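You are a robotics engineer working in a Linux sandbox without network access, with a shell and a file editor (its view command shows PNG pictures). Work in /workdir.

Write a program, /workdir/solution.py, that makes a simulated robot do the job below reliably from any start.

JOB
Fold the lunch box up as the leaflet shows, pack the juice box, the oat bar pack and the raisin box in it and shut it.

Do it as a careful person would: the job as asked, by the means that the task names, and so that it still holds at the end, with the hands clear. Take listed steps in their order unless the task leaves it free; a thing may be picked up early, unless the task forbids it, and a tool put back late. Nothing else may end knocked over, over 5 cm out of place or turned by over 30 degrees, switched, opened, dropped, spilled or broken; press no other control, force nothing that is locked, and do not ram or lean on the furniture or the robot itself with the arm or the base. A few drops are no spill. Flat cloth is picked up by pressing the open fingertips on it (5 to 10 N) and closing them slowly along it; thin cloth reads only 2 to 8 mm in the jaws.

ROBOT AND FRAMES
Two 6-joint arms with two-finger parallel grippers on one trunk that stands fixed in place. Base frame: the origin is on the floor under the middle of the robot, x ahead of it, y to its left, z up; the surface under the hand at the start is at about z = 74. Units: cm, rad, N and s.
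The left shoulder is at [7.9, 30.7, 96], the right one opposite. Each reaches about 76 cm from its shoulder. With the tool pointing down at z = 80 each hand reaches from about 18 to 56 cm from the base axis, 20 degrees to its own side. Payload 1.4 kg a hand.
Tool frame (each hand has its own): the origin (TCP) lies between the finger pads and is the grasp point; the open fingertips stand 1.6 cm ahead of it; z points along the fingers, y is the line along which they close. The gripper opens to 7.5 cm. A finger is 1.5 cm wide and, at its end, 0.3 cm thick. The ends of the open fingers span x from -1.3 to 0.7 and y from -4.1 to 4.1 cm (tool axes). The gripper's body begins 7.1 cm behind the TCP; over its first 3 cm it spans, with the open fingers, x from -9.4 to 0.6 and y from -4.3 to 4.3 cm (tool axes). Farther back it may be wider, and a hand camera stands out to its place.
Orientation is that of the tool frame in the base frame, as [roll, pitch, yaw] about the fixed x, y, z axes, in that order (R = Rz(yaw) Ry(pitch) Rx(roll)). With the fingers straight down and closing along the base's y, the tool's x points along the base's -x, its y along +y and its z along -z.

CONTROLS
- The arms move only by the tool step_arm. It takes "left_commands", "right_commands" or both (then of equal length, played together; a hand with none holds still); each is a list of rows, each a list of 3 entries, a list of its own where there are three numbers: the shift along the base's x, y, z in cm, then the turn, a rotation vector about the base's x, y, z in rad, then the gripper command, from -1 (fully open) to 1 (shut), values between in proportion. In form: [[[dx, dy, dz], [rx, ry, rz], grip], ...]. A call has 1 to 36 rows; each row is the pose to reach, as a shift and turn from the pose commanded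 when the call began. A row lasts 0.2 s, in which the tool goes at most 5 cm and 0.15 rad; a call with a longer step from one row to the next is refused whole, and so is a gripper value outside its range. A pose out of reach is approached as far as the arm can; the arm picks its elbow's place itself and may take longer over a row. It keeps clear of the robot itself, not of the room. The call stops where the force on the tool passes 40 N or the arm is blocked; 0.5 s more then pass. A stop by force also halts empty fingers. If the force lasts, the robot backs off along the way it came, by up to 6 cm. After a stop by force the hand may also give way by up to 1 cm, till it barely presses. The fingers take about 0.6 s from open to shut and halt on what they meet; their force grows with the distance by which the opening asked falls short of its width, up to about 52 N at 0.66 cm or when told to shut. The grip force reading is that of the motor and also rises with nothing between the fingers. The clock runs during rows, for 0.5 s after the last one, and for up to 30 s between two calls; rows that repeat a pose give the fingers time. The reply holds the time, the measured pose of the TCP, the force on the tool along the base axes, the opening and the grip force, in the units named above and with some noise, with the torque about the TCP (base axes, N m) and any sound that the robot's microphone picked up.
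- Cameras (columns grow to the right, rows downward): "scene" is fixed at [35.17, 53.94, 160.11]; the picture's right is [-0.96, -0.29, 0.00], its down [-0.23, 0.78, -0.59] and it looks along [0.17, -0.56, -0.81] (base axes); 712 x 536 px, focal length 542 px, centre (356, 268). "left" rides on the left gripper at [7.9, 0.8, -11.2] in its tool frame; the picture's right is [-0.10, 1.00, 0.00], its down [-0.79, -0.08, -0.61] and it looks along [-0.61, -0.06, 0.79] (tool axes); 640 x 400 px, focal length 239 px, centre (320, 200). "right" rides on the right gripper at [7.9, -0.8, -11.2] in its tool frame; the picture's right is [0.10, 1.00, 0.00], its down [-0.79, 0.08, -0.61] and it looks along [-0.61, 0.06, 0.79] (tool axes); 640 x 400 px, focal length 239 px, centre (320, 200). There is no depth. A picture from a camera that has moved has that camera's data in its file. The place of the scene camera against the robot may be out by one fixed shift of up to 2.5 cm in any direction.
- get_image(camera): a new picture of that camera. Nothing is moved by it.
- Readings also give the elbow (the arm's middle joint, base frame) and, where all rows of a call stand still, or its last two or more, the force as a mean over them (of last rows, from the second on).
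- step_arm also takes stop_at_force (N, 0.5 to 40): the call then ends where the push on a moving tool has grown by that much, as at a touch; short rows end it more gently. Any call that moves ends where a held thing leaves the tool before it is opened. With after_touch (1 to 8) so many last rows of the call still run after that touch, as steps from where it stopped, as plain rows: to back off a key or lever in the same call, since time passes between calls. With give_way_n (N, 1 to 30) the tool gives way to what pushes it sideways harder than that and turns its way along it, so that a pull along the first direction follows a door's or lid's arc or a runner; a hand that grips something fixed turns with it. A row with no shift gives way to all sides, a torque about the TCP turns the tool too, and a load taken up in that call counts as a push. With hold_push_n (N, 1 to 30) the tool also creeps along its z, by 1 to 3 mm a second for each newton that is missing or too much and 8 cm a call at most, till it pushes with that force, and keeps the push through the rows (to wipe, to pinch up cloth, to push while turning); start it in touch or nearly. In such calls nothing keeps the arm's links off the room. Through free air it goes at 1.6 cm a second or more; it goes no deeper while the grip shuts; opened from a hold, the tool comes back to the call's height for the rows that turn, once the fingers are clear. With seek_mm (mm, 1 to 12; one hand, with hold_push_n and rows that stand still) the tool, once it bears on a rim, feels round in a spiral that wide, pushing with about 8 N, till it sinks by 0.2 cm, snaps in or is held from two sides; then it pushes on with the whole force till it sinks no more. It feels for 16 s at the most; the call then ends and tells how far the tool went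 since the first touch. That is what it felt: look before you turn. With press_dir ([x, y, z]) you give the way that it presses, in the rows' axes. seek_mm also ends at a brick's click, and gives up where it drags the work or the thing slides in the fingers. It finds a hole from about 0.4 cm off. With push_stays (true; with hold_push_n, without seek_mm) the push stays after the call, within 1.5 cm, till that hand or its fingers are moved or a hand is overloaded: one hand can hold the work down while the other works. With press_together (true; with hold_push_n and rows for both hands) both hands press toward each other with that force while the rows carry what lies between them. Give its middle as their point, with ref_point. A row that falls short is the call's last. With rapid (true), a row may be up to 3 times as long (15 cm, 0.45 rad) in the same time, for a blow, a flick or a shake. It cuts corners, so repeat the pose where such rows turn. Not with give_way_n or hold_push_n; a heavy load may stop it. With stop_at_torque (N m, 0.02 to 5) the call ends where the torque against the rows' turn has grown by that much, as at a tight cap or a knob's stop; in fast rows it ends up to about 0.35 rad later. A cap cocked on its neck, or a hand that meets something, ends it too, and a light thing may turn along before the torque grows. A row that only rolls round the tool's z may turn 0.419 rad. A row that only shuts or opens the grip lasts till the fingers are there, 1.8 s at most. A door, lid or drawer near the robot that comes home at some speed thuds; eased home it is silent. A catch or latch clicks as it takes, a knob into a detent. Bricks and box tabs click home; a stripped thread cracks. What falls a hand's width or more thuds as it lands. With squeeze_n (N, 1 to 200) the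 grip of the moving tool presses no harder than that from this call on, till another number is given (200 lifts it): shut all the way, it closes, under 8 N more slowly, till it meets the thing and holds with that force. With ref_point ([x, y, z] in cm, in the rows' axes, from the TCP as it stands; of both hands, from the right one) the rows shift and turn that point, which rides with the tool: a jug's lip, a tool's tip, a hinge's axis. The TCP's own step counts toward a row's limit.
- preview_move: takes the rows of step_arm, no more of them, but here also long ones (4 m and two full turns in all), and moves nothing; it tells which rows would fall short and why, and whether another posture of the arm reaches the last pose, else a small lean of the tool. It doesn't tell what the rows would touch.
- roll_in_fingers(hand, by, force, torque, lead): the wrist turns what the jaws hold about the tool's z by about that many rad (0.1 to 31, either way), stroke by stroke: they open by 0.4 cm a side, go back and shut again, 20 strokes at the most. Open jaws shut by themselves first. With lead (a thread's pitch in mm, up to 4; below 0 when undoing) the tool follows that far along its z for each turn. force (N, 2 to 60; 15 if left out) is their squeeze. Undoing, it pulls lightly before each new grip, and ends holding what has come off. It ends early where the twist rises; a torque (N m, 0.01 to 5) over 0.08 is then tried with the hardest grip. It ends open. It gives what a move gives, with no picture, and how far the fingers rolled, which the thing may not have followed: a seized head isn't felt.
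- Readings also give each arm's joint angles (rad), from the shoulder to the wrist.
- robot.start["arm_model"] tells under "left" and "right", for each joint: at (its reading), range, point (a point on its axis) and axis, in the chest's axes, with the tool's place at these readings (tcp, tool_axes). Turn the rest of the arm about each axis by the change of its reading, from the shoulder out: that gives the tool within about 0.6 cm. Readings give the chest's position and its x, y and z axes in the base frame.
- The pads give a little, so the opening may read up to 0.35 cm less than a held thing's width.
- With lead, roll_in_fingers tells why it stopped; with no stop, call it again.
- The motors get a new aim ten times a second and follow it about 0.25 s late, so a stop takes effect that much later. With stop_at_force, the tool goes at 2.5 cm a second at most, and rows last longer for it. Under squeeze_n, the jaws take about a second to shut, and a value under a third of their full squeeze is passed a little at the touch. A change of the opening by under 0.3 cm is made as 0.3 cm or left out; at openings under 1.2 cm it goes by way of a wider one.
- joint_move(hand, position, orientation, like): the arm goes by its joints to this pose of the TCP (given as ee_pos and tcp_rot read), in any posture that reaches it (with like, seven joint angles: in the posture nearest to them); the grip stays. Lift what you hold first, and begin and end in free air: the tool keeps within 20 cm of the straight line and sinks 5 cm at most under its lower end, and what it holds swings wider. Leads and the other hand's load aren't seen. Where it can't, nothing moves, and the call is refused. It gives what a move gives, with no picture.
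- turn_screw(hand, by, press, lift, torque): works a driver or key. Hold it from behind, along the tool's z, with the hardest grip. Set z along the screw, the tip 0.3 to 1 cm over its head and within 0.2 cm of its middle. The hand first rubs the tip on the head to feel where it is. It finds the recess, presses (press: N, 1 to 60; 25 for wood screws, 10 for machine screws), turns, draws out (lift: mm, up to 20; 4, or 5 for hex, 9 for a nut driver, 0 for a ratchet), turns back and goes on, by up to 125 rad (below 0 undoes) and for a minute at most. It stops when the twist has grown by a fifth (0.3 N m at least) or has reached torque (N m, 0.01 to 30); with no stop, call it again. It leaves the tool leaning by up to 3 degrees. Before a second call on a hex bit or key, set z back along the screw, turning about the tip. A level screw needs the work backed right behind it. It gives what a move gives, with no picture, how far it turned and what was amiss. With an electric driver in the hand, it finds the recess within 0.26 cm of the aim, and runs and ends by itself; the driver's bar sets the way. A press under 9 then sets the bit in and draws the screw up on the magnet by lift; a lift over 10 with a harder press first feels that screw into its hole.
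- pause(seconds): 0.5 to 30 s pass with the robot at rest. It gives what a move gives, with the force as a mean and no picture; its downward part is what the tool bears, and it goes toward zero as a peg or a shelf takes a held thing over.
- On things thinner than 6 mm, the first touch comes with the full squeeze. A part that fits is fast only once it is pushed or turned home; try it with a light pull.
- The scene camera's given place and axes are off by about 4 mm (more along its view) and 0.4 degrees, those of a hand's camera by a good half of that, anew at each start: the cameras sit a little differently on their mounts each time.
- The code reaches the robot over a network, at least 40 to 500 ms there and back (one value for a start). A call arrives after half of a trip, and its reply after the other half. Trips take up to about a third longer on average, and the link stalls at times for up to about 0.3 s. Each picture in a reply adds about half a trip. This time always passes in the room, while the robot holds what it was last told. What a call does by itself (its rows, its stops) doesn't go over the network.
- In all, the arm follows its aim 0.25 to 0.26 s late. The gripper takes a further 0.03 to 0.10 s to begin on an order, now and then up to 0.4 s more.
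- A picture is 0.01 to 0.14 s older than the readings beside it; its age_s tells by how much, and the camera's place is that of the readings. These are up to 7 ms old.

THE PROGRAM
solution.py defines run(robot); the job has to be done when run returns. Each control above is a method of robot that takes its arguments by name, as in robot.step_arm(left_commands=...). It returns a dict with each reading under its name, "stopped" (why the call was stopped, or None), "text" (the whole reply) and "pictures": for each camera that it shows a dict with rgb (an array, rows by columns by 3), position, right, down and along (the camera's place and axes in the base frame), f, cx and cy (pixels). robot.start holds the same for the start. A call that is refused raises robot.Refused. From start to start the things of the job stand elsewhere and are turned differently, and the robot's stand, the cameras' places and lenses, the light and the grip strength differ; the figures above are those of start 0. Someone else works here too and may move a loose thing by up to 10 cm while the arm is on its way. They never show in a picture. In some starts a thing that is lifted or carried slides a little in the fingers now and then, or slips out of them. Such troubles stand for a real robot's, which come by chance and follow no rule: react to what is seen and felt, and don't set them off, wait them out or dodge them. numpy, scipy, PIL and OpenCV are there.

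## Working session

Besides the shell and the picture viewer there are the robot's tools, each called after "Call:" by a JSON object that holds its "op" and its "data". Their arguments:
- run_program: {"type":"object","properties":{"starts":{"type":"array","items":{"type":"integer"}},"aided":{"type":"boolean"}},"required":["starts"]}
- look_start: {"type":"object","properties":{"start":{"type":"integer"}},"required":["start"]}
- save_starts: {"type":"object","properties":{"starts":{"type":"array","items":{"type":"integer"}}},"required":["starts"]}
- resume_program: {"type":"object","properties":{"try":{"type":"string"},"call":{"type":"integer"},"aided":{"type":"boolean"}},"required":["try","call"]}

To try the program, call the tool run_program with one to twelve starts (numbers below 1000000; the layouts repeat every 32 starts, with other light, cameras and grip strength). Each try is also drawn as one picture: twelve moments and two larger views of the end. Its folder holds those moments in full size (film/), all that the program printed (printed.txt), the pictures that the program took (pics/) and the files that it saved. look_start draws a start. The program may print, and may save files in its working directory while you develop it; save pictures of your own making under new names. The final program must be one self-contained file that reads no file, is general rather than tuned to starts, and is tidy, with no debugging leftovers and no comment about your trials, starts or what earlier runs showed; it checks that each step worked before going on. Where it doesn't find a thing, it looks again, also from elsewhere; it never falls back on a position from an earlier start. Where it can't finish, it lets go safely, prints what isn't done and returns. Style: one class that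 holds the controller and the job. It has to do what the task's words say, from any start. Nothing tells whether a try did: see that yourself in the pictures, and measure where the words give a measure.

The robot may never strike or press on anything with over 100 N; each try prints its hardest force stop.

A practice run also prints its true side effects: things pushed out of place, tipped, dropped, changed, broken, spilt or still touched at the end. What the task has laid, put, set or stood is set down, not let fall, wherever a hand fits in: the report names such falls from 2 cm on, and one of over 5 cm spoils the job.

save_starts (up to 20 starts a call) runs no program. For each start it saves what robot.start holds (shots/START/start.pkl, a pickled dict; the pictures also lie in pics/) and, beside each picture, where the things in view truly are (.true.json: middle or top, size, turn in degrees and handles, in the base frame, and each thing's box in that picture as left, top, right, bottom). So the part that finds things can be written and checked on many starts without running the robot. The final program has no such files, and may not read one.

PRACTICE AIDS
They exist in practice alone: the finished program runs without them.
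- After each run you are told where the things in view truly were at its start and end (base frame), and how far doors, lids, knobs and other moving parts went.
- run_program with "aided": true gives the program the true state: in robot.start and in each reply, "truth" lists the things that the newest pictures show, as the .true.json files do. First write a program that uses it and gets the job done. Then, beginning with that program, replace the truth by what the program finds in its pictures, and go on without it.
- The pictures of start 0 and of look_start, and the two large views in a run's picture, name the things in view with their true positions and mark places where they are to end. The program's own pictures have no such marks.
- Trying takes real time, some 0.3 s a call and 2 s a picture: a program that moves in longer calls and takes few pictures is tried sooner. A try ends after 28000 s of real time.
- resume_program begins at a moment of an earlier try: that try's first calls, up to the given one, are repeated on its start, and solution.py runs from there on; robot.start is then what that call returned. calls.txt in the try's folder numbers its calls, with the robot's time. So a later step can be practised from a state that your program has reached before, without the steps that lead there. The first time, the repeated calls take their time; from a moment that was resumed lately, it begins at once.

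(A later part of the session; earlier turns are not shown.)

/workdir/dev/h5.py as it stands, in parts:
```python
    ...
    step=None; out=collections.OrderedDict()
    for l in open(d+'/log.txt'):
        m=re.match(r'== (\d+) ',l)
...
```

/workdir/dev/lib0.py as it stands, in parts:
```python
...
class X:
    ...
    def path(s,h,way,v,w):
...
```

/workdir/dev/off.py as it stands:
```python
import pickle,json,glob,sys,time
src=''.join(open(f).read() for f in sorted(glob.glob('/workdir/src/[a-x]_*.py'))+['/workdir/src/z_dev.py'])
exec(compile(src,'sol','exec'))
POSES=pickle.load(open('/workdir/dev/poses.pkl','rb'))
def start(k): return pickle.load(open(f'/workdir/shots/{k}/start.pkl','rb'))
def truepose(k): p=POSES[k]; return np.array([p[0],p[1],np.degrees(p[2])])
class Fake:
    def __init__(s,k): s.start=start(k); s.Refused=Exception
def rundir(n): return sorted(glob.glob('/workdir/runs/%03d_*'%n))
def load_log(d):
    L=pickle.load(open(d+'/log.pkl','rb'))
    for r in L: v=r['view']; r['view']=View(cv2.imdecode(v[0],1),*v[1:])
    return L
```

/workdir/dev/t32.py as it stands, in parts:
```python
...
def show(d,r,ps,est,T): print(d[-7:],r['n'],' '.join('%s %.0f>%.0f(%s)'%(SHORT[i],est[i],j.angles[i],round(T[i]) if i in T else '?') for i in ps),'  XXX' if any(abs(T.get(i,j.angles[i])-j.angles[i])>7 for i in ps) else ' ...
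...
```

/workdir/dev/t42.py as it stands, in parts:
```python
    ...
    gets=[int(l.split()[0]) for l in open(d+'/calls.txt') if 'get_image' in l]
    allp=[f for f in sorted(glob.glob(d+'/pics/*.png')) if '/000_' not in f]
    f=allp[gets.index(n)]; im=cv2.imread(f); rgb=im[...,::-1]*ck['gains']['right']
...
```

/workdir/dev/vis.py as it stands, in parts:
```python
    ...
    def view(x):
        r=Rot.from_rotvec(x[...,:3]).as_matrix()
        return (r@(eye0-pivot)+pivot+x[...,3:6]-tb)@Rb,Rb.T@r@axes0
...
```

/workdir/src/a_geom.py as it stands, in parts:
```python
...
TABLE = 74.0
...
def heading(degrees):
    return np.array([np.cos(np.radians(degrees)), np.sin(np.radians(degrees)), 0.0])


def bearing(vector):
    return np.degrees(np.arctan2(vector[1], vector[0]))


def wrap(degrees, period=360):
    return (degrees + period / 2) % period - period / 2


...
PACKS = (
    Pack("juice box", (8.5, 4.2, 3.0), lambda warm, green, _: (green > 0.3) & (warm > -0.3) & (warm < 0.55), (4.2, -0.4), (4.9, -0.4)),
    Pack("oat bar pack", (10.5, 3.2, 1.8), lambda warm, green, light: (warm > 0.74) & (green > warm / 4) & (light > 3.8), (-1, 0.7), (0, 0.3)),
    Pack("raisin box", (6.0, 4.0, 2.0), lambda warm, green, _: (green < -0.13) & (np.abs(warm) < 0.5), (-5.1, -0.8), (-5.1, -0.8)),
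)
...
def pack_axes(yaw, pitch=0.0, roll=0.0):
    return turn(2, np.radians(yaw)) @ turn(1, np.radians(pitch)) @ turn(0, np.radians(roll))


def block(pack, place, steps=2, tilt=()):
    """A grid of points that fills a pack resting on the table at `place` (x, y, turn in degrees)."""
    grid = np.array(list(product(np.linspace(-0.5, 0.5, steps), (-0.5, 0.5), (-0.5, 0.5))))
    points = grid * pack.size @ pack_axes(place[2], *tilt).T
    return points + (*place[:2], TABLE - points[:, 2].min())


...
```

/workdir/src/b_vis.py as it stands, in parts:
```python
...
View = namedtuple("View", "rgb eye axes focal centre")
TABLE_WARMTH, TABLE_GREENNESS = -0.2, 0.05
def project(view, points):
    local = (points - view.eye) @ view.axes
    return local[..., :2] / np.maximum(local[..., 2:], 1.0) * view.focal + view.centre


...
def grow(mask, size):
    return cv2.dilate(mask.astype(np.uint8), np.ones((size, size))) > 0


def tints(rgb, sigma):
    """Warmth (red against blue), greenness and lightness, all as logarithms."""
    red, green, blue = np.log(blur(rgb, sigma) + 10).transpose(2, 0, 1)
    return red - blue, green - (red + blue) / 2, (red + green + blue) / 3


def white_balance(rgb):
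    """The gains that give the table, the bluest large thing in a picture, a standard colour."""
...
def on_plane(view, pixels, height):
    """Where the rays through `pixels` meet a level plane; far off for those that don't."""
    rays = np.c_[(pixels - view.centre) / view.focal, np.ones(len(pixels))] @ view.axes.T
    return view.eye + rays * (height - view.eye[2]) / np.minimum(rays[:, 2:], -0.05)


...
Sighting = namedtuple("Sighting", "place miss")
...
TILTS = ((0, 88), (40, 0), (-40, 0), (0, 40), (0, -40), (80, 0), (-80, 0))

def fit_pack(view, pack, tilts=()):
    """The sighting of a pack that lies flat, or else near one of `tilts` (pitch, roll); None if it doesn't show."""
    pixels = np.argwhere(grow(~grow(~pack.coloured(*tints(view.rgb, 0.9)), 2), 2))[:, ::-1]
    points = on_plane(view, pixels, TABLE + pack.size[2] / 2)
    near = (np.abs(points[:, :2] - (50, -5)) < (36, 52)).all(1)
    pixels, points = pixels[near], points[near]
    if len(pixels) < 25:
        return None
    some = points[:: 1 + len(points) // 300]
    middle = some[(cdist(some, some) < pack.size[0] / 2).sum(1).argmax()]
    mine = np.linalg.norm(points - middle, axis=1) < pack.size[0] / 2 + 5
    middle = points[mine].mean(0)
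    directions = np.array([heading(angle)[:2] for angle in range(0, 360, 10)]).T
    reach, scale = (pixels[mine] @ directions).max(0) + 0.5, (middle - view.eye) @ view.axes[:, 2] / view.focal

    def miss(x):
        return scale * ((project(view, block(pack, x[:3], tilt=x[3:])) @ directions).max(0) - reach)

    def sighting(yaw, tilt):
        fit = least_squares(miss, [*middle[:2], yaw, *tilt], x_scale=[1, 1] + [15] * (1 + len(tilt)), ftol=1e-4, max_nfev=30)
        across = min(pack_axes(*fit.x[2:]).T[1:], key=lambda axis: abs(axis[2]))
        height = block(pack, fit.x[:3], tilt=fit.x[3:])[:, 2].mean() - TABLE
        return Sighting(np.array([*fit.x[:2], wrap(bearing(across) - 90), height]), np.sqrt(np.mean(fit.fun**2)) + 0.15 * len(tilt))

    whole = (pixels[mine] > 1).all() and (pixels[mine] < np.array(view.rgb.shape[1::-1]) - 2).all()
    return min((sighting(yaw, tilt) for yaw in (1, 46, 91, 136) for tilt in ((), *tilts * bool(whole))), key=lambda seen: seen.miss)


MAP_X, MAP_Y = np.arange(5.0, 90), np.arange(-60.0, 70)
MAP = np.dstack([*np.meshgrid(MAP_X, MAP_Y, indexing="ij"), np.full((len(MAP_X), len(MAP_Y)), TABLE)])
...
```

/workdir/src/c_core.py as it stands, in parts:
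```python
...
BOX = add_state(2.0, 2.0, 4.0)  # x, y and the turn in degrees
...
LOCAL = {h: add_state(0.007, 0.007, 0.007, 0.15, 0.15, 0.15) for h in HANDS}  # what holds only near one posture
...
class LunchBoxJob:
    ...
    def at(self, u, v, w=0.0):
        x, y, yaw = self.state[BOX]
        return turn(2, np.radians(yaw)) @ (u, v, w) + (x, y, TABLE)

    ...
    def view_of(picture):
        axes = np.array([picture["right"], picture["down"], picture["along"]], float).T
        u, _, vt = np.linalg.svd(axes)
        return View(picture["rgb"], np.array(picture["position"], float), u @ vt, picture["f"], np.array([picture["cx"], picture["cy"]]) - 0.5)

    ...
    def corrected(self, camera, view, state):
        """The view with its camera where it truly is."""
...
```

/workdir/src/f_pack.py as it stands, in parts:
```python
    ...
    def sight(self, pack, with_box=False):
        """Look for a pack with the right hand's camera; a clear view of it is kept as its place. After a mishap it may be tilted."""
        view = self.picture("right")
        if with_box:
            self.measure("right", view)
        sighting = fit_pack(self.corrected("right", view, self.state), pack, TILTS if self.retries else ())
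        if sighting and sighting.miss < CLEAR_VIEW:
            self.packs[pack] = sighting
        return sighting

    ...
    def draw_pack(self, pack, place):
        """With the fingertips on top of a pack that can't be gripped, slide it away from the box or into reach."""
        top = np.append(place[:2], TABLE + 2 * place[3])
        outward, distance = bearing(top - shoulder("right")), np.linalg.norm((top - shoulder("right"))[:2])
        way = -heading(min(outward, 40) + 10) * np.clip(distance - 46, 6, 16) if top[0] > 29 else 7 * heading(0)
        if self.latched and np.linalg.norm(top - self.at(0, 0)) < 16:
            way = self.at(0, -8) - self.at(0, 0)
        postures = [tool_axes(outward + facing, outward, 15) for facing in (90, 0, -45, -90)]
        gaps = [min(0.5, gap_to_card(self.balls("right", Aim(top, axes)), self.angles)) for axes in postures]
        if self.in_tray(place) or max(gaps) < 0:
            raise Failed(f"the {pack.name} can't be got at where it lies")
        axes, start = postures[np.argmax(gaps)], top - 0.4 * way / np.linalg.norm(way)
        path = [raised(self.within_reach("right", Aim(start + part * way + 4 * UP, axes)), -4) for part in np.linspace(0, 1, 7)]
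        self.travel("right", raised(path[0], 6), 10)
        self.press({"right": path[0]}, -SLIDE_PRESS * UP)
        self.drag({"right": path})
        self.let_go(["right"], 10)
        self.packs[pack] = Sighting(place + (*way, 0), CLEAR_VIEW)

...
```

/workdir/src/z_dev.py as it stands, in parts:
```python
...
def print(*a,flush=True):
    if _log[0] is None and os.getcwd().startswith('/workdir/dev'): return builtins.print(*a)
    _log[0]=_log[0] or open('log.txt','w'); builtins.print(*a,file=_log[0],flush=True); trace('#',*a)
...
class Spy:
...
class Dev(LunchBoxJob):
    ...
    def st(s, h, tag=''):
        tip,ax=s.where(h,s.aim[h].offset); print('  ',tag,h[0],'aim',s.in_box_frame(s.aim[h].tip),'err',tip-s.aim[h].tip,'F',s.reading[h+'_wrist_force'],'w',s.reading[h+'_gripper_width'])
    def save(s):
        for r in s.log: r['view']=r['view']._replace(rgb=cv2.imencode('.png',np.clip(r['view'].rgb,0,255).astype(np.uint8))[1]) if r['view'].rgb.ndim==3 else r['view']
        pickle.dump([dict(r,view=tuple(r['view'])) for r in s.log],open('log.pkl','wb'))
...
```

```bash
cd /workdir && python3 -c "
from PIL import Image
fs=['048_right','059_right','064_right','090_right','102_right','168_right']
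W=Image.new('RGB',(640*3,800))
for i,f in enumerate(fs): W.paste(Image.open(f'runs/102_start434/pics/{f}.png').convert('RGB'),(640*(i%3),400*(i//3)))
W.save('/tmp/m.png')"; cat src/e_fold.py | sed -n 1,200p
```

```text
    # ------------------------------------------------------------ holding and sliding the card

    def approach(self, aims, height=7):
        """Bring each hand over its aim and make sure that the box is still where it was."""
        self.move({hand: self.route(hand, raised(aim, height), height + 2) for hand, aim in aims.items()}, rest=2)
        before = self.at(0, MIDDLE)
        self.see(*aims)
        if np.linalg.norm(self.at(0, MIDDLE) - before) > 1.5:
            raise Failed("the box is not where it was")

    def press(self, aims, push):
        """Lower each hand's shut fingers on its aim and push; less hard, if the arm counts as blocked."""
        self.move({hand: [raised(aim, 1.5)] for hand, aim in aims.items()}, speed=2.5)
        self.move({hand: [aim] for hand, aim in aims.items()}, speed=1)
        for share in (1, 0.8, 0.6):
            with suppress(Failed):
                return self.move({hand: [aim._replace(push=share * push)] for hand, aim in aims.items()}, speed=2)
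        raise Failed("the card could not be pressed down")

    def room_for(self, hand, aim, other, folds):
        """How far a hand stays from what the other arm claims, the table, and the card at each of the angles `folds`."""
        balls = self.balls(hand, aim)
        from_tip = np.linalg.norm(balls[:, :3] - self.in_box_frame(aim.tip), axis=1)
        swaying = balls + np.outer(0.08 * from_tip, (0, 0, 0, 1))
        over_table = (swaying[:, 2] - swaying[:, 3])[from_tip > 3].min()
        true, told = map(gap_between, self.claimed(hand, [aim]), other)
        return min(true, told + 1, min(gap_to_card(swaying, angles) for angles in folds) + 3, over_table + 3.5)

    def best_hold(self, hand, spots, push, work, folds):
        """The aim pressing on one of `spots` that keeps clearest of the other hand at the aims `work`, and its room."""
        other, aims = self.claimed(OTHER[hand], work + [self.parked(OTHER[hand])]), []
        on_table = [tip for tip in (self.at(*spot, 0.2) for spot in spots) if tip[0] > self.edge + 3]
        for tip, facing, towards, lean in product(on_table, range(-90, 91, 30), (-30, 0, 30, 60), (12, 24, 34, 39)):
            outward = bearing(tip - shoulder(hand))
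            aims.append(Aim(tip, tool_axes(outward - SIGN[hand] * facing, outward - SIGN[hand] * towards, lean), 0.0, self.at(*push) - self.at(0, 0)))

        def merit(option):
            aim, room = option
            return min(room, 4.5) - 2 * aim.axes[2, 2] - sum(np.abs(aim.axes - tried.axes).max() < 0.25 for tried in self.holds_tried)

        return max(((aim, self.room_for(hand, aim, other, folds)) for aim in aims if self.can_reach(hand, aim)), key=merit, default=(None, 0))

    def hold_down(self, hand, best, room):
        """Press the card to the table for the other hand's work."""
        if room < 1:
            raise Failed("there is no room to hold the card down")
        self.park(OTHER[hand])
        self.approach({hand: best._replace(push=NO_PUSH)})
        self.holds_tried.append(best)
        self.press({hand: best._replace(push=NO_PUSH)}, best.push)

    def release(self, hand):
        self.park(OTHER[hand])
        self.let_go([hand])
        self.park(hand)

    def let_go(self, hands, height=9):
        aims = {hand: self.aim[hand]._replace(push=NO_PUSH) for hand in hands}
        self.move({hand: [aim, raised(aim, TABLE + height - aim.tip[2])] for hand, aim in aims.items()}, speed=2, rest=2)

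    def sliding_track(self, hand, tips):
        """Aims for a fingertip along `tips`, as far as the hand can follow them."""
        tracks = []
        for facing in (0, -45, -90):
            tracks.append([])
            for tip in tips:
                aims = (Aim(tip, tool_axes(facing * SIGN[hand], bearing(tip - shoulder(hand)), lean)) for lean in (15, 10, 5, 0, 20, 25, 30, 35))
                aim = next((aim for aim in aims if self.can_reach(hand, aim)), None)
                if aim is None or tip[0] < self.edge + 2.5 or np.linalg.norm((tip - shoulder(hand))[:2]) < 24:
                    break
                tracks[-1].append(aim)
        return max(tracks, key=len)

    def plan_slide(self, shift, spin, apart):
        """Paths for a fingertip on each of two far-apart panels that shift and turn the card, clear of the leaflet."""
        middle, outline, tracks = self.at(0, MIDDLE), self.outline(), {hand: [] for hand in HANDS}

        def carried(points, part):
            return middle + part * shift + (points - middle) @ turn(2, np.radians(part * spin)).T

        parts = np.linspace(0, 1, 13)
        backs = [part and max(0, 0.5 - self.room_behind(carried(outline, part))) for part in parts]
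        for panel, axes in zip(PANELS, panel_frames(self.angles)[0]):
            tips = [carried(self.at(*panel.outline.mean(0), 0.2), part) - (back, 0, 0) for part, back in zip(parts, backs)]
            for hand in HANDS if np.ptp(panel.outline, axis=0).min() > 3 and axes[2, 2] > 0.99 else ():
                tracks[hand].append([(aim, self.balls(hand, aim)) for aim in self.sliding_track(hand, tips)])

        def merit(pair):
            fits = [np.linalg.norm(a.tip - b.tip) > apart and a.tip[1] > b.tip[1] + 8 and gap_between(p, q) > 2.5 for (a, p), (b, q) in zip(*pair)]
            steps = (fits + [False]).index(False)
            if not steps or min(gap_to_card(track[0][1], self.angles) for track in pair) < 1:
                return 0, 0
            return steps, np.linalg.norm(pair[0][0][0].tip - pair[1][0][0].tip)

        pair = max(product(tracks["left"], tracks["right"]), key=merit)
        return {hand: [aim for aim, _ in track[: merit(pair)[0]]] for hand, track in zip(HANDS, pair)}

    def slide(self, shift, spin):
        """Shift and turn the card under two fingertips, as far as the hands can."""
        plans = (self.plan_slide(shift, np.clip(spin, -most, most), apart) for apart in (22, 16) for most in (60, 0))
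        paths = next((paths for paths in plans if len(paths["left"]) > 1), None)
        if not paths:
            raise Failed("the card cannot be slid from where it lies")
        starts = {hand: path[0] for hand, path in paths.items()}
        self.park(*HANDS)
        self.approach(starts)
        self.press(starts, -SLIDE_PRESS * UP)
        before = np.array([self.where(hand)[0] for hand in HANDS])
        self.drag(paths)
        after = np.array([self.where(hand)[0] for hand in HANDS])
        turned = wrap(bearing(after[0] - after[1]) - bearing(before[0] - before[1]))
        self.state[BOX[:2]] = (after.mean(0) + turn(2, np.radians(turned)) @ (self.at(0, 0) - before.mean(0)))[:2]
        self.state[BOX[2]] = wrap(self.state[BOX[2]] + turned)
        self.loosen(1.5, 3 + 0.1 * abs(turned))
        self.let_go(HANDS, 12)
        if not any([self.look(hand) for hand in HANDS]):
            raise Failed("the box was lost from sight")

    def drag(self, paths):
        """Draw pressing fingertips along their paths."""
        pulls = {}
        for hand, path in paths.items():
            ways = np.diff([aim.tip for aim in path], axis=0)
            pulls[hand] = [aim._replace(push=SLIDE_PRESS * (0.45 * way / (np.linalg.norm(way) + 0.03) - UP)) for aim, way in zip(path[1:], ways)]
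        self.move(pulls, speed=1.5, rest=1)

    def wall_grip(self, opening):
        """An aim with the right hand astride the finished front wall."""
        return self.pose("right", (-2, -6.47, 3.4), 0, 0, 0, opening)

    def take_wall(self):
        self.travel("right", raised(self.wall_grip(4), 6), rest=2)
        self.see("right")
        self.move({"right": [raised(self.wall_grip(4), 4), self.wall_grip(4), self.wall_grip(0)]}, speed=1.5, rest=5, squeeze_n=20)
        if self.reading["right_gripper_width"] < 0.1:
            raise Failed("the front wall is not in the jaws")

    def leave_wall(self):
        self.move({"right": [self.wall_grip(3), raised(self.wall_grip(3), 7)]}, speed=1.5, rest=2, squeeze_n=200)
        self.see("right")

    def draw_box(self, place):
        """Draw the box to `place` by its front wall."""
        self.take_wall()
        self.state[BOX] = place
        self.loosen(0.5, 2)
        self.move({"right": [self.wall_grip(0)]}, speed=1, rest=3)
        self.leave_wall()

    def off_brink(self, place, spot):
        """How far inside the table `spot` (box frame) lies of where a finger that comes down beside it would catch on the table's edge."""
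        return place[0] + turn(2, np.radians(place[2]))[0] @ spot - self.edge - 0.65

    def room_to_work(self, place, catch, finger):
        """The place nearest to `place` that the table's edge, the leaflet and the right arm's reach allow."""
        x, yaw = max(place[0], self.edge + place[3]), place[2]
        points = np.vstack([folded_samples(self.angles)[0], finger]) @ turn(2, np.radians(yaw)).T
        inside = self.off_brink((x, 0, yaw), catch)
        if abs(inside) < 2.5:
            outward = (inside > 0 or self.edge < NEAREST_BRINK) and self.room_behind(points + (x + 2.5 - inside, place[1], 0)) > 0.5
            x += (2.5 if outward else -2.5) - inside
        y = min(place[1], shoulder("right")[1] + np.sqrt(HOLDING_REACH**2 - (x - shoulder("right")[0]) ** 2))
        straight, aside = (min(0, self.room_behind(points + (x, y + shift, 0)) - 0.5) for shift in (0, 5))
        return (x + aside, y + 5, yaw) if aside > straight + 1 else (x + straight, y, yaw)

    def bring(self, place, catch=(0, 0, 0), finger=(0, 0, 0), slack=1):
        """Lay the box near `place`, so that the edge at `catch` can be caught by a hand that reaches out to `finger`."""
        x, y, yaw = place = self.room_to_work(place, catch, finger)
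        clear = min(1.5, abs(self.off_brink(place, catch)) - 1)
        slack *= 0.4 if self.retries > 1 else 1
        for _ in range(12):
            spin = wrap(yaw - self.state[BOX[2]])
            near = (np.abs([*(self.state[BOX[:2]] - (x, y)), spin]) / slack < (1.4, 2.5, 5)).all()
            if near and abs(self.off_brink(self.state[BOX], catch)) > clear:
                return
            slack = max(slack, 1)
            if self.latched:
                self.draw_box(place)
            else:
                self.slide((x, y, TABLE) + MIDDLE * heading(yaw + 90) - self.at(0, MIDDLE), spin)
        raise Failed("the box could not be laid in place")

    # ------------------------------------------------------------ sides, wings and flap

    @staticmethod
    def swing(panel, along, radius, angle, drop=0.0):
        """The spot (box frame) `angle` degrees round a hinge that lies on the table."""
        _, hinge, outward, _ = PANELS[panel]
        c, s = np.cos(np.radians(angle)), np.sin(np.radians(angle))
        return (*(hinge + along * np.abs(outward[::-1]) + radius * c * outward), radius * s - drop)

    def edge_aim(self, hand, panel, along, posture, radius, angle=0, inward=0.0, down=0.0):
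        """An aim for the open hand's outer finger, with its pad on a panel's edge."""
        outward = np.append(PANELS[panel].outward, 0)
        push = -inward * (np.cos(np.radians(angle)) * outward + np.sin(np.radians(angle)) * UP) - down * UP
        lean = np.interp(angle, (38, 60), (0, posture[2]))
        box, opening = turn(2, np.radians(self.state[BOX[2]])), OPEN - lean / 5.5
        axes = leaning(bearing(-outward), UNDERCUT) @ tool_axes(*posture[:2], lean)
        offset = np.sign(axes[:, 1] @ outward) * opening / 2 * ACROSS
        return self.within_reach(hand, Aim(self.at(*self.swing(panel, along, radius, angle, 0.1)), box @ axes, opening, box @ push, offset))
```

View /tmp/m.png

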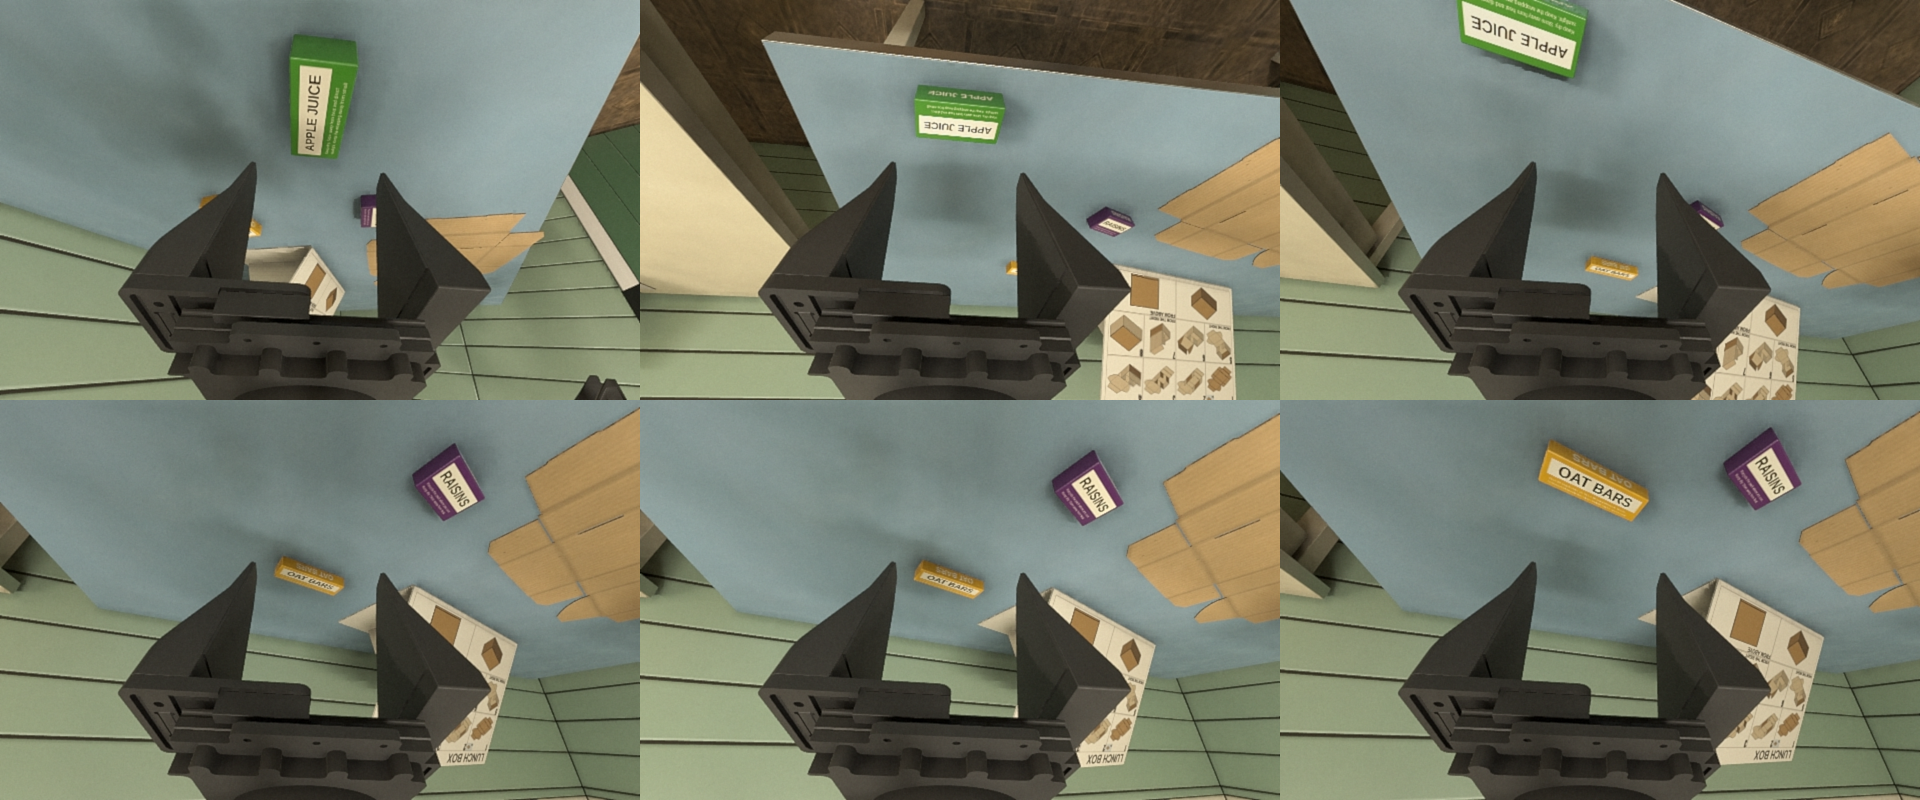

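```bash
cd /workdir/dev && cat > m1.py <<'EOF'
exec(open('off.py').read())
from PIL import Image
d='/workdir/runs/102_start434/pics/'
def rd(f): return np.array(Image.open(d+f+'.png').convert('RGB'))
g=white_balance(rd('000_right')); print(g)
fs=['064_right','090_right','168_right','180_right','189_right','198_right']
out=[]
for f in fs:
    rgb=rd(f)*g
    t=tints(rgb,0.9); m=grow(~grow(~PACKS[1].coloured(*t),2),2)
    ys,xs=np.nonzero(m); cy,cx=int(np.median(ys)),int(np.median(xs))
    a=np.clip(rgb,0,255).astype(np.uint8); b=a.copy(); b[m]=(255,0,0)
    y0,x0=max(0,cy-60),max(0,cx-80)
    out.append(np.vstack([cv2.resize(z[y0:y0+120,x0:x0+160],None,fx=2,fy=2,interpolation=cv2.INTER_NEAREST) for z in (a,b)]))
Image.fromarray(np.hstack(out)).save('/tmp/m.png')
EOF
python3 m1.py
```

```text
[0.9 1.  1.1]
```

View /tmp/m.png

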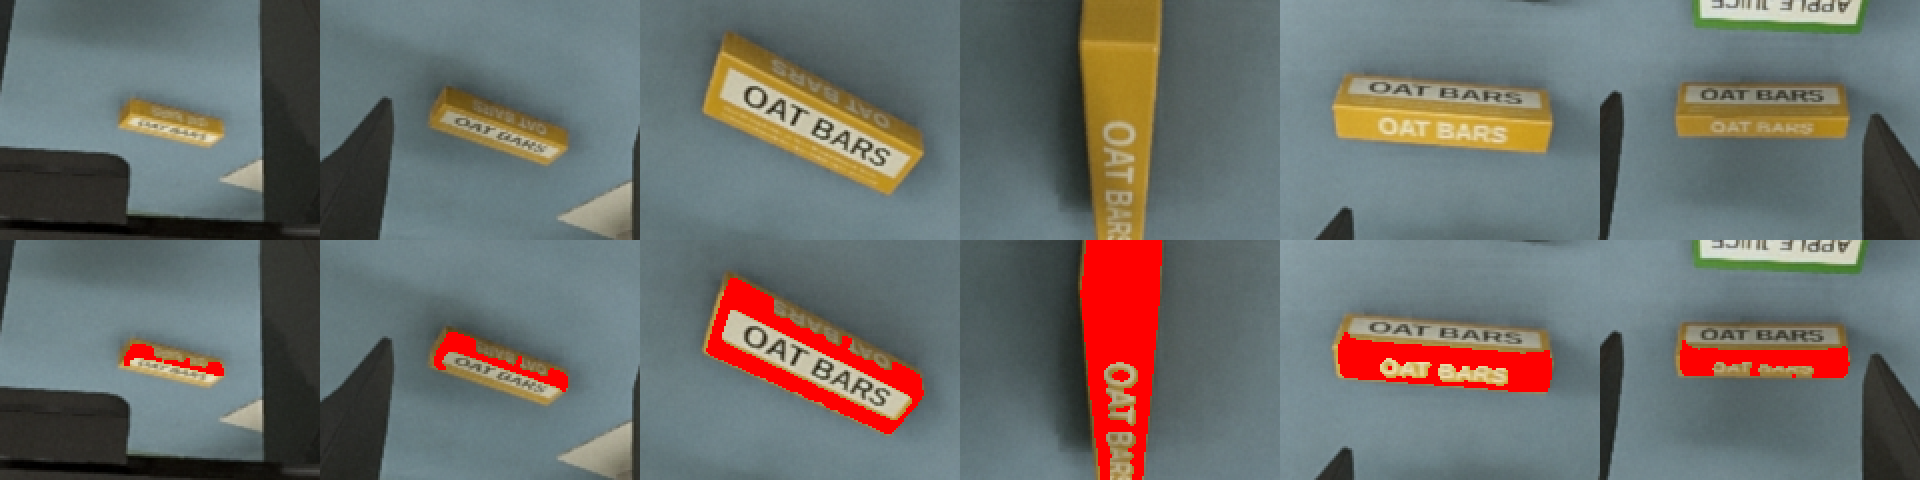

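```bash
cd /workdir && sed -n 56,128p runs/102_start434/trace.txt | grep -v -E "^left|chest" | cut -c1-200; sed -n 25,32p runs/102_start434/calls.txt | cut -c1-200; cat runs/102_start434/pics/064_right.json | head -c 600; ls -d runs/09[5-9]_* runs/10*_* | wc -l
```

```text
54 133 press r 2 aim [ 33.7 -26.1   1.8] push [0. 0. 0.] err [0.1 0.3 0.5] F [2.8, 1.1, 0.4] w 0.0
time: 134.3
right_ee_pos: [73.2, -10.15, 74.82]
right_tcp_rot: [-2.323, 0.017, -1.246]
right_wrist_force: [5.9, 1.4, -1.1]
right_wrist_torque: [0.04, -0.01, -0.02]
right_gripper_width: 0.0
right_grasp_force: 40.2
right_joint angles: [0.353, 1.48, 0.0, 0.613, 0.23, 1.58, -1.539]
right_elbow: [32.61, -20.22, 98.41]
right joints allow a turn about the tool's z of: [0.349, -0.524]
stops so far: 1
stopped in row 2 (right hand): the arm was blocked (hand on something outside); the commanded pose is now the measured one
#    ! 55 {'stopped': 'stopped in row 2 (right hand): the arm was blocked (hand on something outside); the commanded pose is now the measure
55 134 press r 2 aim [ 33.9 -25.9   2.3] push [0. 0. 0.] err [0. 0. 0.] F [5.9, 1.4, -1.1] w 0.0
time: 135.9
right_ee_pos: [72.92, -10.42, 74.26]
right_tcp_rot: [-2.342, 0.023, -1.25]
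right_wrist_force: [4.6, 2.1, -2.0]
right_wrist_torque: [0.01, -0.12, 0.01]
right_gripper_width: 0.0
right_grasp_force: 40.1
right_joint angles: [0.349, 1.48, 0.0, 0.623, 0.237, 1.574, -1.536]
right_elbow: [32.62, -20.3, 98.41]
right joints allow a turn about the tool's z of: [0.349, -0.524]
stops so far: 2
stopped in row 2 (right hand): the arm was blocked (hand on something outside); the commanded pose is now the measured one
#    ! 56 {'stopped': 'stopped in row 2 (right hand): the arm was blocked (hand on something outside); the commanded pose is now the measure
56 136 press r 2 aim [ 33.8 -26.2   1.7] push [0. 0. 0.] err [0. 0. 0.] F [4.6, 2.1, -2.0] w 0.0
57 137 press r 1 aim [ 33.7 -26.1   1.8] push [-0. -0. -3.] err [-0.3 -0.3 -0.4] F [-8.1, -2.2, 4.4] w 0.0
time: 137.9
right_ee_pos: [71.35, -11.09, 73.93]
right_tcp_rot: [-2.414, 0.022, -1.243]
right_wrist_force: [-0.4, 0.0, -0.4]
right_wrist_torque: [0.04, -0.04, 0.02]
right_gripper_width: 0.0
right_grasp_force: 0.1
right_joint angles: [0.346, 1.417, 0.0, 0.721, 0.276, 1.564, -1.543]
right_elbow: [32.4, -20.5, 100.1]
right joints allow a turn about the tool's z of: [0.524, -0.524]
stops so far: 3, the hardest at 40 N
stopped in row 3 (right hand): the force on the tool passed its limit at 40 N (the readings are from after the stop); the commanded pose is now the measured one
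#    ! 58 {'stopped': 'stopped in row 3 (right hand): the force on the tool passed its limit at 40 N (the readings are from after the stop);
25 63.5 s get_image
26 69.6 s step_arm
27 69.8 s get_image
28 74.7 s step_arm
29 75.7 s step_arm
30 76.8 s step_arm
31 77.7 s step_arm
32 81.0 s step_arm
{"position": [31.49, -26.04, 98.42], "right": [-0.2993, 0.9533, 0.0385], "down": [0.7203, 0.1994, 0.6644], "along": [0.6257, 0.2267, -0.7463], "f": 239.1, "cx": 320.0, "cy": 200.0, "age_s": 0.051}41
```

```bash
cd /workdir/dev && cat > sightset.py <<'EOF'
exec(open('off.py').read())
from PIL import Image
import re
S=[]
for d in sorted(glob.glob('/workdir/runs/09[0-9]_*')+glob.glob('/workdir/runs/10*_*')):
    if not os.path.exists(d+'/log.pkl') or not os.path.exists(d+'/pics/000_right.png'): continue
    calls=[l.split() for l in open(d+'/calls.txt') if l.strip() and l.split()[0].isdigit()]
    gi=[int(c[0]) for c in calls if c[3]=='get_image']
    pics=sorted([f for f in glob.glob(d+'/pics/*.png') if not os.path.basename(f).startswith('000')],key=lambda f:int(os.path.basename(f).split('_')[0]))
    log=open(d+'/log.txt').read()
    if len(gi)!=len(pics) or not log.startswith('== 0'): print('skip',d,len(gi),len(pics)); continue
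    L=pickle.load(open(d+'/log.pkl','rb'))
    g=white_balance(np.array(Image.open(d+'/pics/000_right.png').convert('RGB')))
    j=Dev(Fake(0))
    for m in re.finditer(r' sight (\d+) (\w) .*\(([-\d.]+) ([-\d.]+) ([-\d.]+) yaw ([-\d.]+) t(\d+)\)',log):
        n=int(m[1]); f=pics[gi.index(n)]
        if 'right' not in f: continue
        r=[r for r in L if r['n']<=n][-1]
        p=json.load(open(f[:-4]+'.json')); p['rgb']=None
        j.camera_in_tool=r['cit']; st=r['after'].copy()
        if r['n']!=n: st[LOCAL['right']]*=0.3
        v=j.corrected('right',j.view_of(p),st)
        S.append(dict(d=d,n=n,f=f,g=g,view=tuple(v),pack='jor'.index(m[2]),true=[float(x) for x in m.groups()[2:]],inbox=r['n']==n,box=st[BOX]))
pickle.dump(S,open('sights.pkl','wb')); print(len(S))
EOF
python3 sightset.py
```

```text
865
```

```bash
cd /workdir/dev && cat > s2.py <<'EOF'
exec(open('off.py').read())
from PIL import Image
from multiprocessing import Pool
S=pickle.load(open('sights.pkl','rb'))
old=fit_pack
def fit2(view, pack, tilts=(), thr=0.12, pad=0.5, which=(0,1)):
    warmth, greenness, light = tints(view.rgb, 0.9)
    coloured = grow(~grow(~pack.coloured(warmth, greenness, light), 2), 2)
    pixels = np.argwhere(coloured)[:, ::-1]
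    points = on_plane(view, pixels, TABLE + pack.size[2] / 2)
    near = (np.abs(points[:, :2] - (50, -5)) < (36, 52)).all(1)
    pixels, points = pixels[near], points[near]
    if len(pixels) < 25: return None
    some = points[:: 1 + len(points) // 300]
    middle = some[(cdist(some, some) < pack.size[0] / 2).sum(1).argmax()]
    mine = np.linalg.norm(points - middle, axis=1) < pack.size[0] / 2 + 5
    middle, pixels = points[mine].mean(0), pixels[mine]
    patches = cv2.connectedComponents(np.uint8(coloured | (warmth > thr) | (np.abs(greenness - TABLE_GREENNESS) > 0.16)))[1]
    patch = np.argwhere(np.isin(patches, patches[pixels[:, 1], pixels[:, 0]]))[:, ::-1]
    directions = np.array([heading(angle)[:2] for angle in range(0, 360, 10)]).T
    scale = (middle - view.eye) @ view.axes[:, 2] / view.focal
    def sighting(reach, yaw):
        def miss(x): return scale * ((project(view, block(pack, x[:3], tilt=tilt)) @ directions).max(0) - reach)
        fit = least_squares(miss, [*middle[:2], yaw], x_scale=[1, 1, 15], ftol=1e-4, max_nfev=30)
        return np.r_[fit.x, np.sqrt(np.mean(fit.fun**2)), fit.fun.mean()/scale]
    out=[]
    for tilt in ((0,0),(0,90)):
      for px,p in ((pixels,0.5),(patch,pad)):
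        reach=(px @ directions).max(0)+p
        out.append(min((sighting(reach,y) for y in (1,46,91,136)),key=lambda a:a[3]))
    return np.array(out)
def one(s):
    v=View(np.array(Image.open(s['f']).convert('RGB'))*s['g'],*s['view'][1:])
    return fit2(v,PACKS[s['pack']],pad=0.0)
if __name__=='__main__':
    with Pool(8) as p: R=p.map(one,S)
    pickle.dump(R,open('s2.pkl','wb'))
EOF
nproc; time OMP_NUM_THREADS=1 OPENBLAS_NUM_THREADS=1 python3 s2.py
cat > s3.py <<'EOF'
import pickle,numpy as np
np.set_printoptions(precision=2,suppress=True,linewidth=200)
S=pickle.load(open('sights.pkl','rb')); R=pickle.load(open('s2.pkl','rb'))
for pk in range(3):
  for name,sel in (('table flat',lambda s:not s['inbox'] and s['true'][4]<5),('table far',lambda s:not s['inbox'] and s['true'][4]<5 and s['true'][0]>58),('side',lambda s:not s['inbox'] and s['true'][4]>85),('box',lambda s:s['inbox'])):
    Z=[(s,r) for s,r in zip(S,R) if r is not None and s['pack']==pk and sel(s)]
    if not Z: continue
    print(pk,name,len(Z))
    for k in range(4):
        e=np.array([np.linalg.norm(r[k,:2]-s['true'][:2]) for s,r in Z]); m=np.array([r[k,3] for s,r in Z]); b=np.array([r[k,4] for s,r in Z])
        print('   ',['flat col','flat patch','side col','side patch'][k].ljust(11),'err',np.percentile(e,[50,90,99]),'miss',np.percentile(m,[1,10,50,75,90]),'bias px',np.median(b).round(2))
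EOF
python3 s3.py
```

```text
2
0 table flat 250
    flat col    err [0.41 0.87 1.25] miss [0.11 0.15 0.19 0.22 0.27] bias px 1.91
    flat patch  err [ 0.48  5.5  14.56] miss [0.12 0.14 0.18 0.21 6.76] bias px 1.66
    side col    err [0.7  1.12 1.64] miss [0.15 0.2  0.33 0.4  0.44] bias px 1.98
    side patch  err [ 0.85  5.52 14.33] miss [0.15 0.18 0.34 0.4  6.6 ] bias px 1.69
0 table far 21
    flat col    err [0.41 0.79 1.21] miss [0.13 0.14 0.19 0.24 0.27] bias px 1.85
    flat patch  err [ 0.36  1.03 10.34] miss [0.13 0.13 0.17 0.2  0.23] bias px 1.6
    side col    err [0.57 1.11 1.65] miss [0.27 0.29 0.39 0.42 0.44] bias px 2.44
    side patch  err [0.6  1.29 9.72] miss [0.25 0.27 0.37 0.42 0.43] bias px 2.17
0 side 2
    flat col    err [1.57 2.12 2.24] miss [0.67 0.7  0.84 0.93 0.98] bias px 4.28
    flat patch  err [6.86 8.17 8.47] miss [5.14 5.61 7.65 8.93 9.7 ] bias px -54.18
    side col    err [0.77 1.11 1.18] miss [0.96 0.98 1.08 1.15 1.19] bias px 5.33
    side patch  err [7.32 8.86 9.21] miss [4.95 5.4  7.41 8.67 9.42] bias px -52.09
0 box 24
    flat col    err [0.33 0.56 0.61] miss [0.05 0.07 0.08 0.09 0.11] bias px 0.31
    flat patch  err [13.95 15.16 15.78] miss [18.62 18.82 19.87 21.09 22.96] bias px -169.05
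    side col    err [0.49 0.58 0.74] miss [0.09 0.1  0.11 0.12 0.13] bias px -0.11
    side patch  err [14.03 15.61 15.9 ] miss [18.59 18.81 19.87 21.09 22.9 ] bias px -169.18
1 table flat 266
    flat col    err [0.44 0.9  1.69] miss [0.15 0.2  0.28 0.32 0.45] bias px 2.66
    flat patch  err [0.55 1.24 8.56] miss [0.07 0.1  0.14 0.17 0.37] bias px 1.2
    side col    err [0.72 1.27 2.03] miss [0.22 0.28 0.44 0.49 0.61] bias px 2.53
    side patch  err [0.96 1.67 8.55] miss [0.16 0.19 0.36 0.44 0.51] bias px 1.12
1 table far 41
    flat col    err [0.5  0.88 9.78] miss [0.17 0.2  0.31 0.49 0.52] bias px 2.41
    flat patch  err [0.57 0.99 9.86] miss [0.07 0.08 0.11 0.14 0.17] bias px 0.8
    side col    err [0.66 1.43 9.54] miss [0.33 0.35 0.5  0.73 0.78] bias px 3.21
    side patch  err [0.83 1.65 9.61] miss [0.22 0.25 0.36 0.42 0.47] bias px 1.83
1 side 18
    flat col    err [1.35 1.42 1.6 ] miss [0.32 0.4  0.44 0.46 0.47] bias px 2.51
    flat patch  err [0.54 0.59 1.48] miss [0.11 0.12 0.13 0.13 0.19] bias px -0.16
    side col    err [0.54 0.58 1.08] miss [0.32 0.4  0.55 0.57 0.59] bias px 3.67
    side patch  err [0.62 0.66 1.12] miss [0.12 0.13 0.14 0.14 0.15] bias px 0.89
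1 box 26
    flat col    err [0.42 1.11 2.47] miss [0.07 0.08 0.11 0.14 0.32] bias px 0.46
    flat patch  err [12.23 15.13 17.06] miss [17.04 17.45 18.46 19.47 20.63] bias px -167.52
    side col    err [0.59 1.23 2.02] miss [0.19 0.19 0.24 0.26 0.53] bias px -0.96
    side patch  err [12.43 15.5  17.27] miss [17.01 17.43 18.45 19.46 20.62] bias px -167.64
2 table flat 233
    flat col    err [0.46 0.91 2.01] miss [0.12 0.15 0.19 0.23 0.25] bias px 1.94
    flat patch  err [0.51 1.16 9.82] miss [0.12 0.16 0.2  0.23 0.28] bias px 1.92
    side col    err [1.08 1.48 1.88] miss [0.16 0.17 0.42 0.58 0.6 ] bias px 1.24
    side patch  err [1.19 1.74 9.54] miss [0.16 0.18 0.41 0.59 0.62] bias px 1.17
2 table far 11
    flat col    err [0.44 0.74 0.77] miss [0.18 0.18 0.23 0.25 0.25] bias px 2.0
    flat patch  err [0.49 0.73 0.81] miss [0.18 0.19 0.23 0.26 0.27] bias px 1.99
    side col    err [1.09 1.46 1.55] miss [0.28 0.38 0.4  0.48 0.63] bias px 2.43
    side patch  err [1.2  1.52 1.58] miss [0.28 0.36 0.4  0.5  0.56] bias px 2.47
2 side 10
    flat col    err [0.51 0.83 2.7 ] miss [0.15 0.16 0.18 0.19 0.34] bias px 1.86
    flat patch  err [0.51 1.44 7.5 ] miss [0.15 0.16 0.18 0.2  1.2 ] bias px 1.73
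    side col    err [0.86 1.35 1.73] miss [0.29 0.29 0.5  0.58 0.67] bias px 1.05
    side patch  err [0.91 2.36 6.3 ] miss [0.27 0.28 0.48 0.58 1.46] bias px 0.81
2 box 24
    flat col    err [0.41 0.59 0.63] miss [0.07 0.09 0.13 0.16 0.21] bias px 0.85
    flat patch  err [13.2  15.02 17.27] miss [15.84 16.27 17.19 18.33 19.45] bias px -179.81
    side col    err [0.33 0.59 0.9 ] miss [0.47 0.5  0.57 0.59 0.61] bias px -4.49
    side patch  err [13.84 15.79 18.03] miss [15.86 16.31 17.25 18.35 19.45] bias px -180.63
real	1m42.747s
user	3m18.176s
sys	0m2.143s
```

```bash
cd /workdir && cp -r src src_bak_102 && python3 - <<'EOF'
import re
p='src/b_vis.py'; s=open(p).read()
a=s.index('def fit_pack('); b=s.index('MAP_X, MAP_Y =')
new='''DIRECTIONS = np.array([heading(angle)[:2] for angle in range(0, 360, 10)]).T


def pack_outline(view, pack):
    """Roughly where a pack is, the cm to a pixel there, and how far its pixels reach in each of the directions; None if it doesn't show."""
    warmth, greenness, light = tints(view.rgb, 0.9)
    coloured = grow(~grow(~pack.coloured(warmth, greenness, light), 2), 2)
    pixels = np.argwhere(coloured)[:, ::-1]
    points = on_plane(view, pixels, TABLE + pack.size[2] / 2)
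    near = (np.abs(points[:, :2] - (50, -5)) < (36, 52)).all(1)
    pixels, points = pixels[near], points[near]
    if len(pixels) < 25:
        return None
    some = points[:: 1 + len(points) // 300]
    middle = some[(cdist(some, some) < pack.size[0] / 2).sum(1).argmax()]
    mine = np.linalg.norm(points - middle, axis=1) < pack.size[0] / 2 + 5
    middle, pixels = points[mine].mean(0), pixels[mine]
    scale, reach = (middle - view.eye) @ view.axes[:, 2] / view.focal, (pixels @ DIRECTIONS).max(0) + 0.5
    patches = cv2.connectedComponents(np.uint8(coloured | (warmth > 0.12) | (np.abs(greenness - TABLE_GREENNESS) > 0.16)))[1]
    with_label = (np.argwhere(np.isin(patches, patches[pixels[:, 1], pixels[:, 0]]))[:, ::-1] @ DIRECTIONS).max(0) + 0.5
    alone = scale * (with_label - reach).max() < 2.2  # nothing but table round it
    return middle, scale, with_label if alone else reach


def fit_pack(view, pack, prop=None):
    """The sighting of a pack that lies flat, or None. Given the place of a `prop`, it may also lean on that or rest on another face."""
    outline = pack_outline(view, pack)
    if not outline:
        return None
    middle, scale, reach = outline

    def miss(x):
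        return scale * ((project(view, block(pack, x[:3], tilt=x[3:])) @ DIRECTIONS).max(0) - reach)

    def sighting(yaw, tilt):
        fit = least_squares(miss, [*middle[:2], yaw, *tilt], x_scale=[1, 1] + [15] * (1 + len(tilt)), ftol=1e-4, max_nfev=30)
        axes = pack_axes(*fit.x[2:])
        rests = np.abs(axes[2]).max() > 0.97 or np.linalg.norm(fit.x[:2] - prop[:2]) < 18
        across = min(axes.T[1:], key=lambda axis: abs(axis[2]))
        place = np.array([*fit.x[:2], wrap(bearing(across) - 90), block(pack, fit.x[:3], tilt=fit.x[3:])[:, 2].mean() - TABLE])
        return Sighting(place, np.sqrt(np.mean(fit.fun**2)) + 0.15 * len(tilt) if rests else np.inf)

    whole = (reach[::9] < (view.rgb.shape[1] - 2, view.rgb.shape[0] - 2, -1, -1)).all()
    tilts = TILTS if whole and prop is not None else ()
    return min((sighting(yaw, tilt) for yaw in (1, 46, 91, 136) for tilt in ((), *tilts)), key=lambda seen: seen.miss)


'''
s=s[:a].rstrip('\n')+'\n'+new+s[b:]
open(p,'w').write(s)
p='src/f_pack.py'; s=open(p).read()
s=s.replace("pack, TILTS if self.retries else ())","pack, self.at(0, 0) if self.retries else None)")
s=s.replace("top - 0.4 * way / np.linalg.norm(way)","top - 0.9 * way / np.linalg.norm(way)")
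open(p,'w').write(s)
EOF
sed -n 136,146p src/b_vis.py
cd dev && cat > s4.py <<'EOF'
exec(open('off.py').read())
from PIL import Image
from multiprocessing import Pool
S=pickle.load(open('sights.pkl','rb'))
def one(s):
    v=View(np.array(Image.open(s['f']).convert('RGB'))*s['g'],*s['view'][1:])
    a=fit_pack(v,PACKS[s['pack']]); 
    hard=s['true'][4]>5 or s['true'][0]>58 and s['pack']==1 or s['n']%9==0
    b=fit_pack(v,PACKS[s['pack']],np.r_[s['box'][:2],74]) if hard else None
    return [x and np.r_[x.place,x.miss] for x in (a,b)]
if __name__=='__main__':
    with Pool(2) as p: R=p.map(one,S)
    pickle.dump(R,open('s4.pkl','wb'))
    np.set_printoptions(precision=2)
    for pk in range(3):
      for name,sel in (('table flat',lambda s:not s['inbox'] and s['true'][4]<5),('table far',lambda s:not s['inbox'] and s['true'][4]<5 and s['true'][0]>58),('side',lambda s:not s['inbox'] and 100>s['true'][4]>85),('box',lambda s:s['inbox'])):
        for k in range(2):
            Z=[(s,r[k]) for s,r in zip(S,R) if r[k] is not None and s['pack']==pk and sel(s) and r[k][4]<0.6]
            if not Z: continue
            e=np.array([np.linalg.norm(r[:2]-s['true'][:2]) for s,r in Z]); m=np.array([r[4] for s,r in Z]); h=np.array([abs(r[3]+74-s['true'][2]) for s,r in Z])
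            print(pk,name.ljust(10),k,len(Z),'err',np.percentile(e,[50,90,99,100]),'miss',np.percentile(m,[10,50,90,100]),'h',np.percentile(h,[50,90,100]))
EOF
time OMP_NUM_THREADS=1 OPENBLAS_NUM_THREADS=1 python3 s4.py
```

```text
    fit_box.debug = (edges(x)[0][keep], matched, matched | missing)
    if x @ prior @ x > 45:
        return NO_FIT
    return Fit(x, information, matched.sum() / max((matched | missing).sum(), 50), (matched & free).sum() - missing.sum())


def on_plane(view, pixels, height):
    """Where the rays through `pixels` meet a level plane; far off for those that don't."""
    rays = np.c_[(pixels - view.centre) / view.focal, np.ones(len(pixels))] @ view.axes.T
    return view.eye + rays * (height - view.eye[2]) / np.minimum(rays[:, 2:], -0.05)

0 table flat 0 249 err [0.46 0.9  1.22 1.41] miss [0.1  0.14 0.21 0.43] h [0.  0.1 0.2]
0 table flat 1 34 err [0.57 1.02 1.33 1.41] miss [0.1  0.13 0.31 0.37] h [0.   0.14 0.2 ]
0 table far  0 21 err [0.38 0.71 1.34 1.41] miss [0.1  0.13 0.19 0.27] h [0. 0. 0.]
0 table far  1 3 err [0.6  1.25 1.39 1.41] miss [0.09 0.12 0.22 0.24] h [0. 0. 0.]
0 box        0 24 err [0.33 0.56 0.61 0.62] miss [0.07 0.08 0.11 0.15] h [0.2 0.2 0.2]
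0 box        1 9 err [0.32 0.55 0.61 0.62] miss [0.07 0.08 0.1  0.11] h [0.2 0.2 0.2]
1 table flat 0 264 err [0.53 1.01 1.7  1.94] miss [0.07 0.1  0.21 0.45] h [0.  0.  0.2]
1 table flat 1 66 err [0.52 0.96 1.84 1.94] miss [0.06 0.08 0.17 0.25] h [0.  0.  0.2]
1 table far  0 40 err [0.55 0.98 1.88 1.94] miss [0.06 0.08 0.12 0.23] h [0. 0. 0.]
1 table far  1 40 err [0.55 0.98 1.88 1.94] miss [0.06 0.08 0.12 0.23] h [0. 0. 0.]
1 side       0 18 err [0.52 0.57 1.45 1.62] miss [0.15 0.15 0.18 0.28] h [0.7 0.7 0.7]
1 side       1 18 err [0.52 0.57 1.45 1.62] miss [0.15 0.15 0.18 0.28] h [0.7 0.7 0.7]
1 box        0 24 err [0.41 0.73 1.19 1.26] miss [0.08 0.11 0.24 0.32] h [0.2  2.37 3.3 ]
1 box        1 7 err [0.52 0.86 1.22 1.26] miss [0.11 0.32 0.42 0.42] h [0.2 3.3 3.3]
2 table flat 0 230 err [0.51 0.93 1.19 2.41] miss [0.12 0.16 0.22 0.48] h [0.  0.  0.2]
2 table flat 1 35 err [0.52 0.89 1.06 1.07] miss [0.12 0.18 0.23 0.35] h [0.  0.  0.2]
2 table far  0 11 err [0.51 0.73 0.82 0.84] miss [0.14 0.18 0.22 0.28] h [0. 0. 0.]
2 table far  1 7 err [0.42 0.71 0.82 0.84] miss [0.16 0.19 0.21 0.22] h [0. 0. 0.]
2 box        0 24 err [0.41 0.59 0.63 0.63] miss [0.09 0.13 0.21 0.29] h [0.2 0.2 0.2]
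2 box        1 8 err [0.35 0.47 0.56 0.57] miss [0.1  0.11 0.17 0.29] h [0.2 0.2 0.2]
real	1m48.018s
user	3m21.887s
sys	0m1.261s
```

```bash
cd /workdir && cat dev/all.py && cat > dev/clear.py <<'EOF'
def run(robot):
    Spy.limit=1500
    j=Dev(robot); j.last=2; j.quiet=True
    try: j.run()
    finally: j.save()
EOF
./mk clear
```

```text
def run(robot):
    Spy.limit=4200; j=Dev(robot)
    try: j.run()
    except Exception:
        import traceback; print(traceback.format_exc()); raise
    finally: j.save()
```

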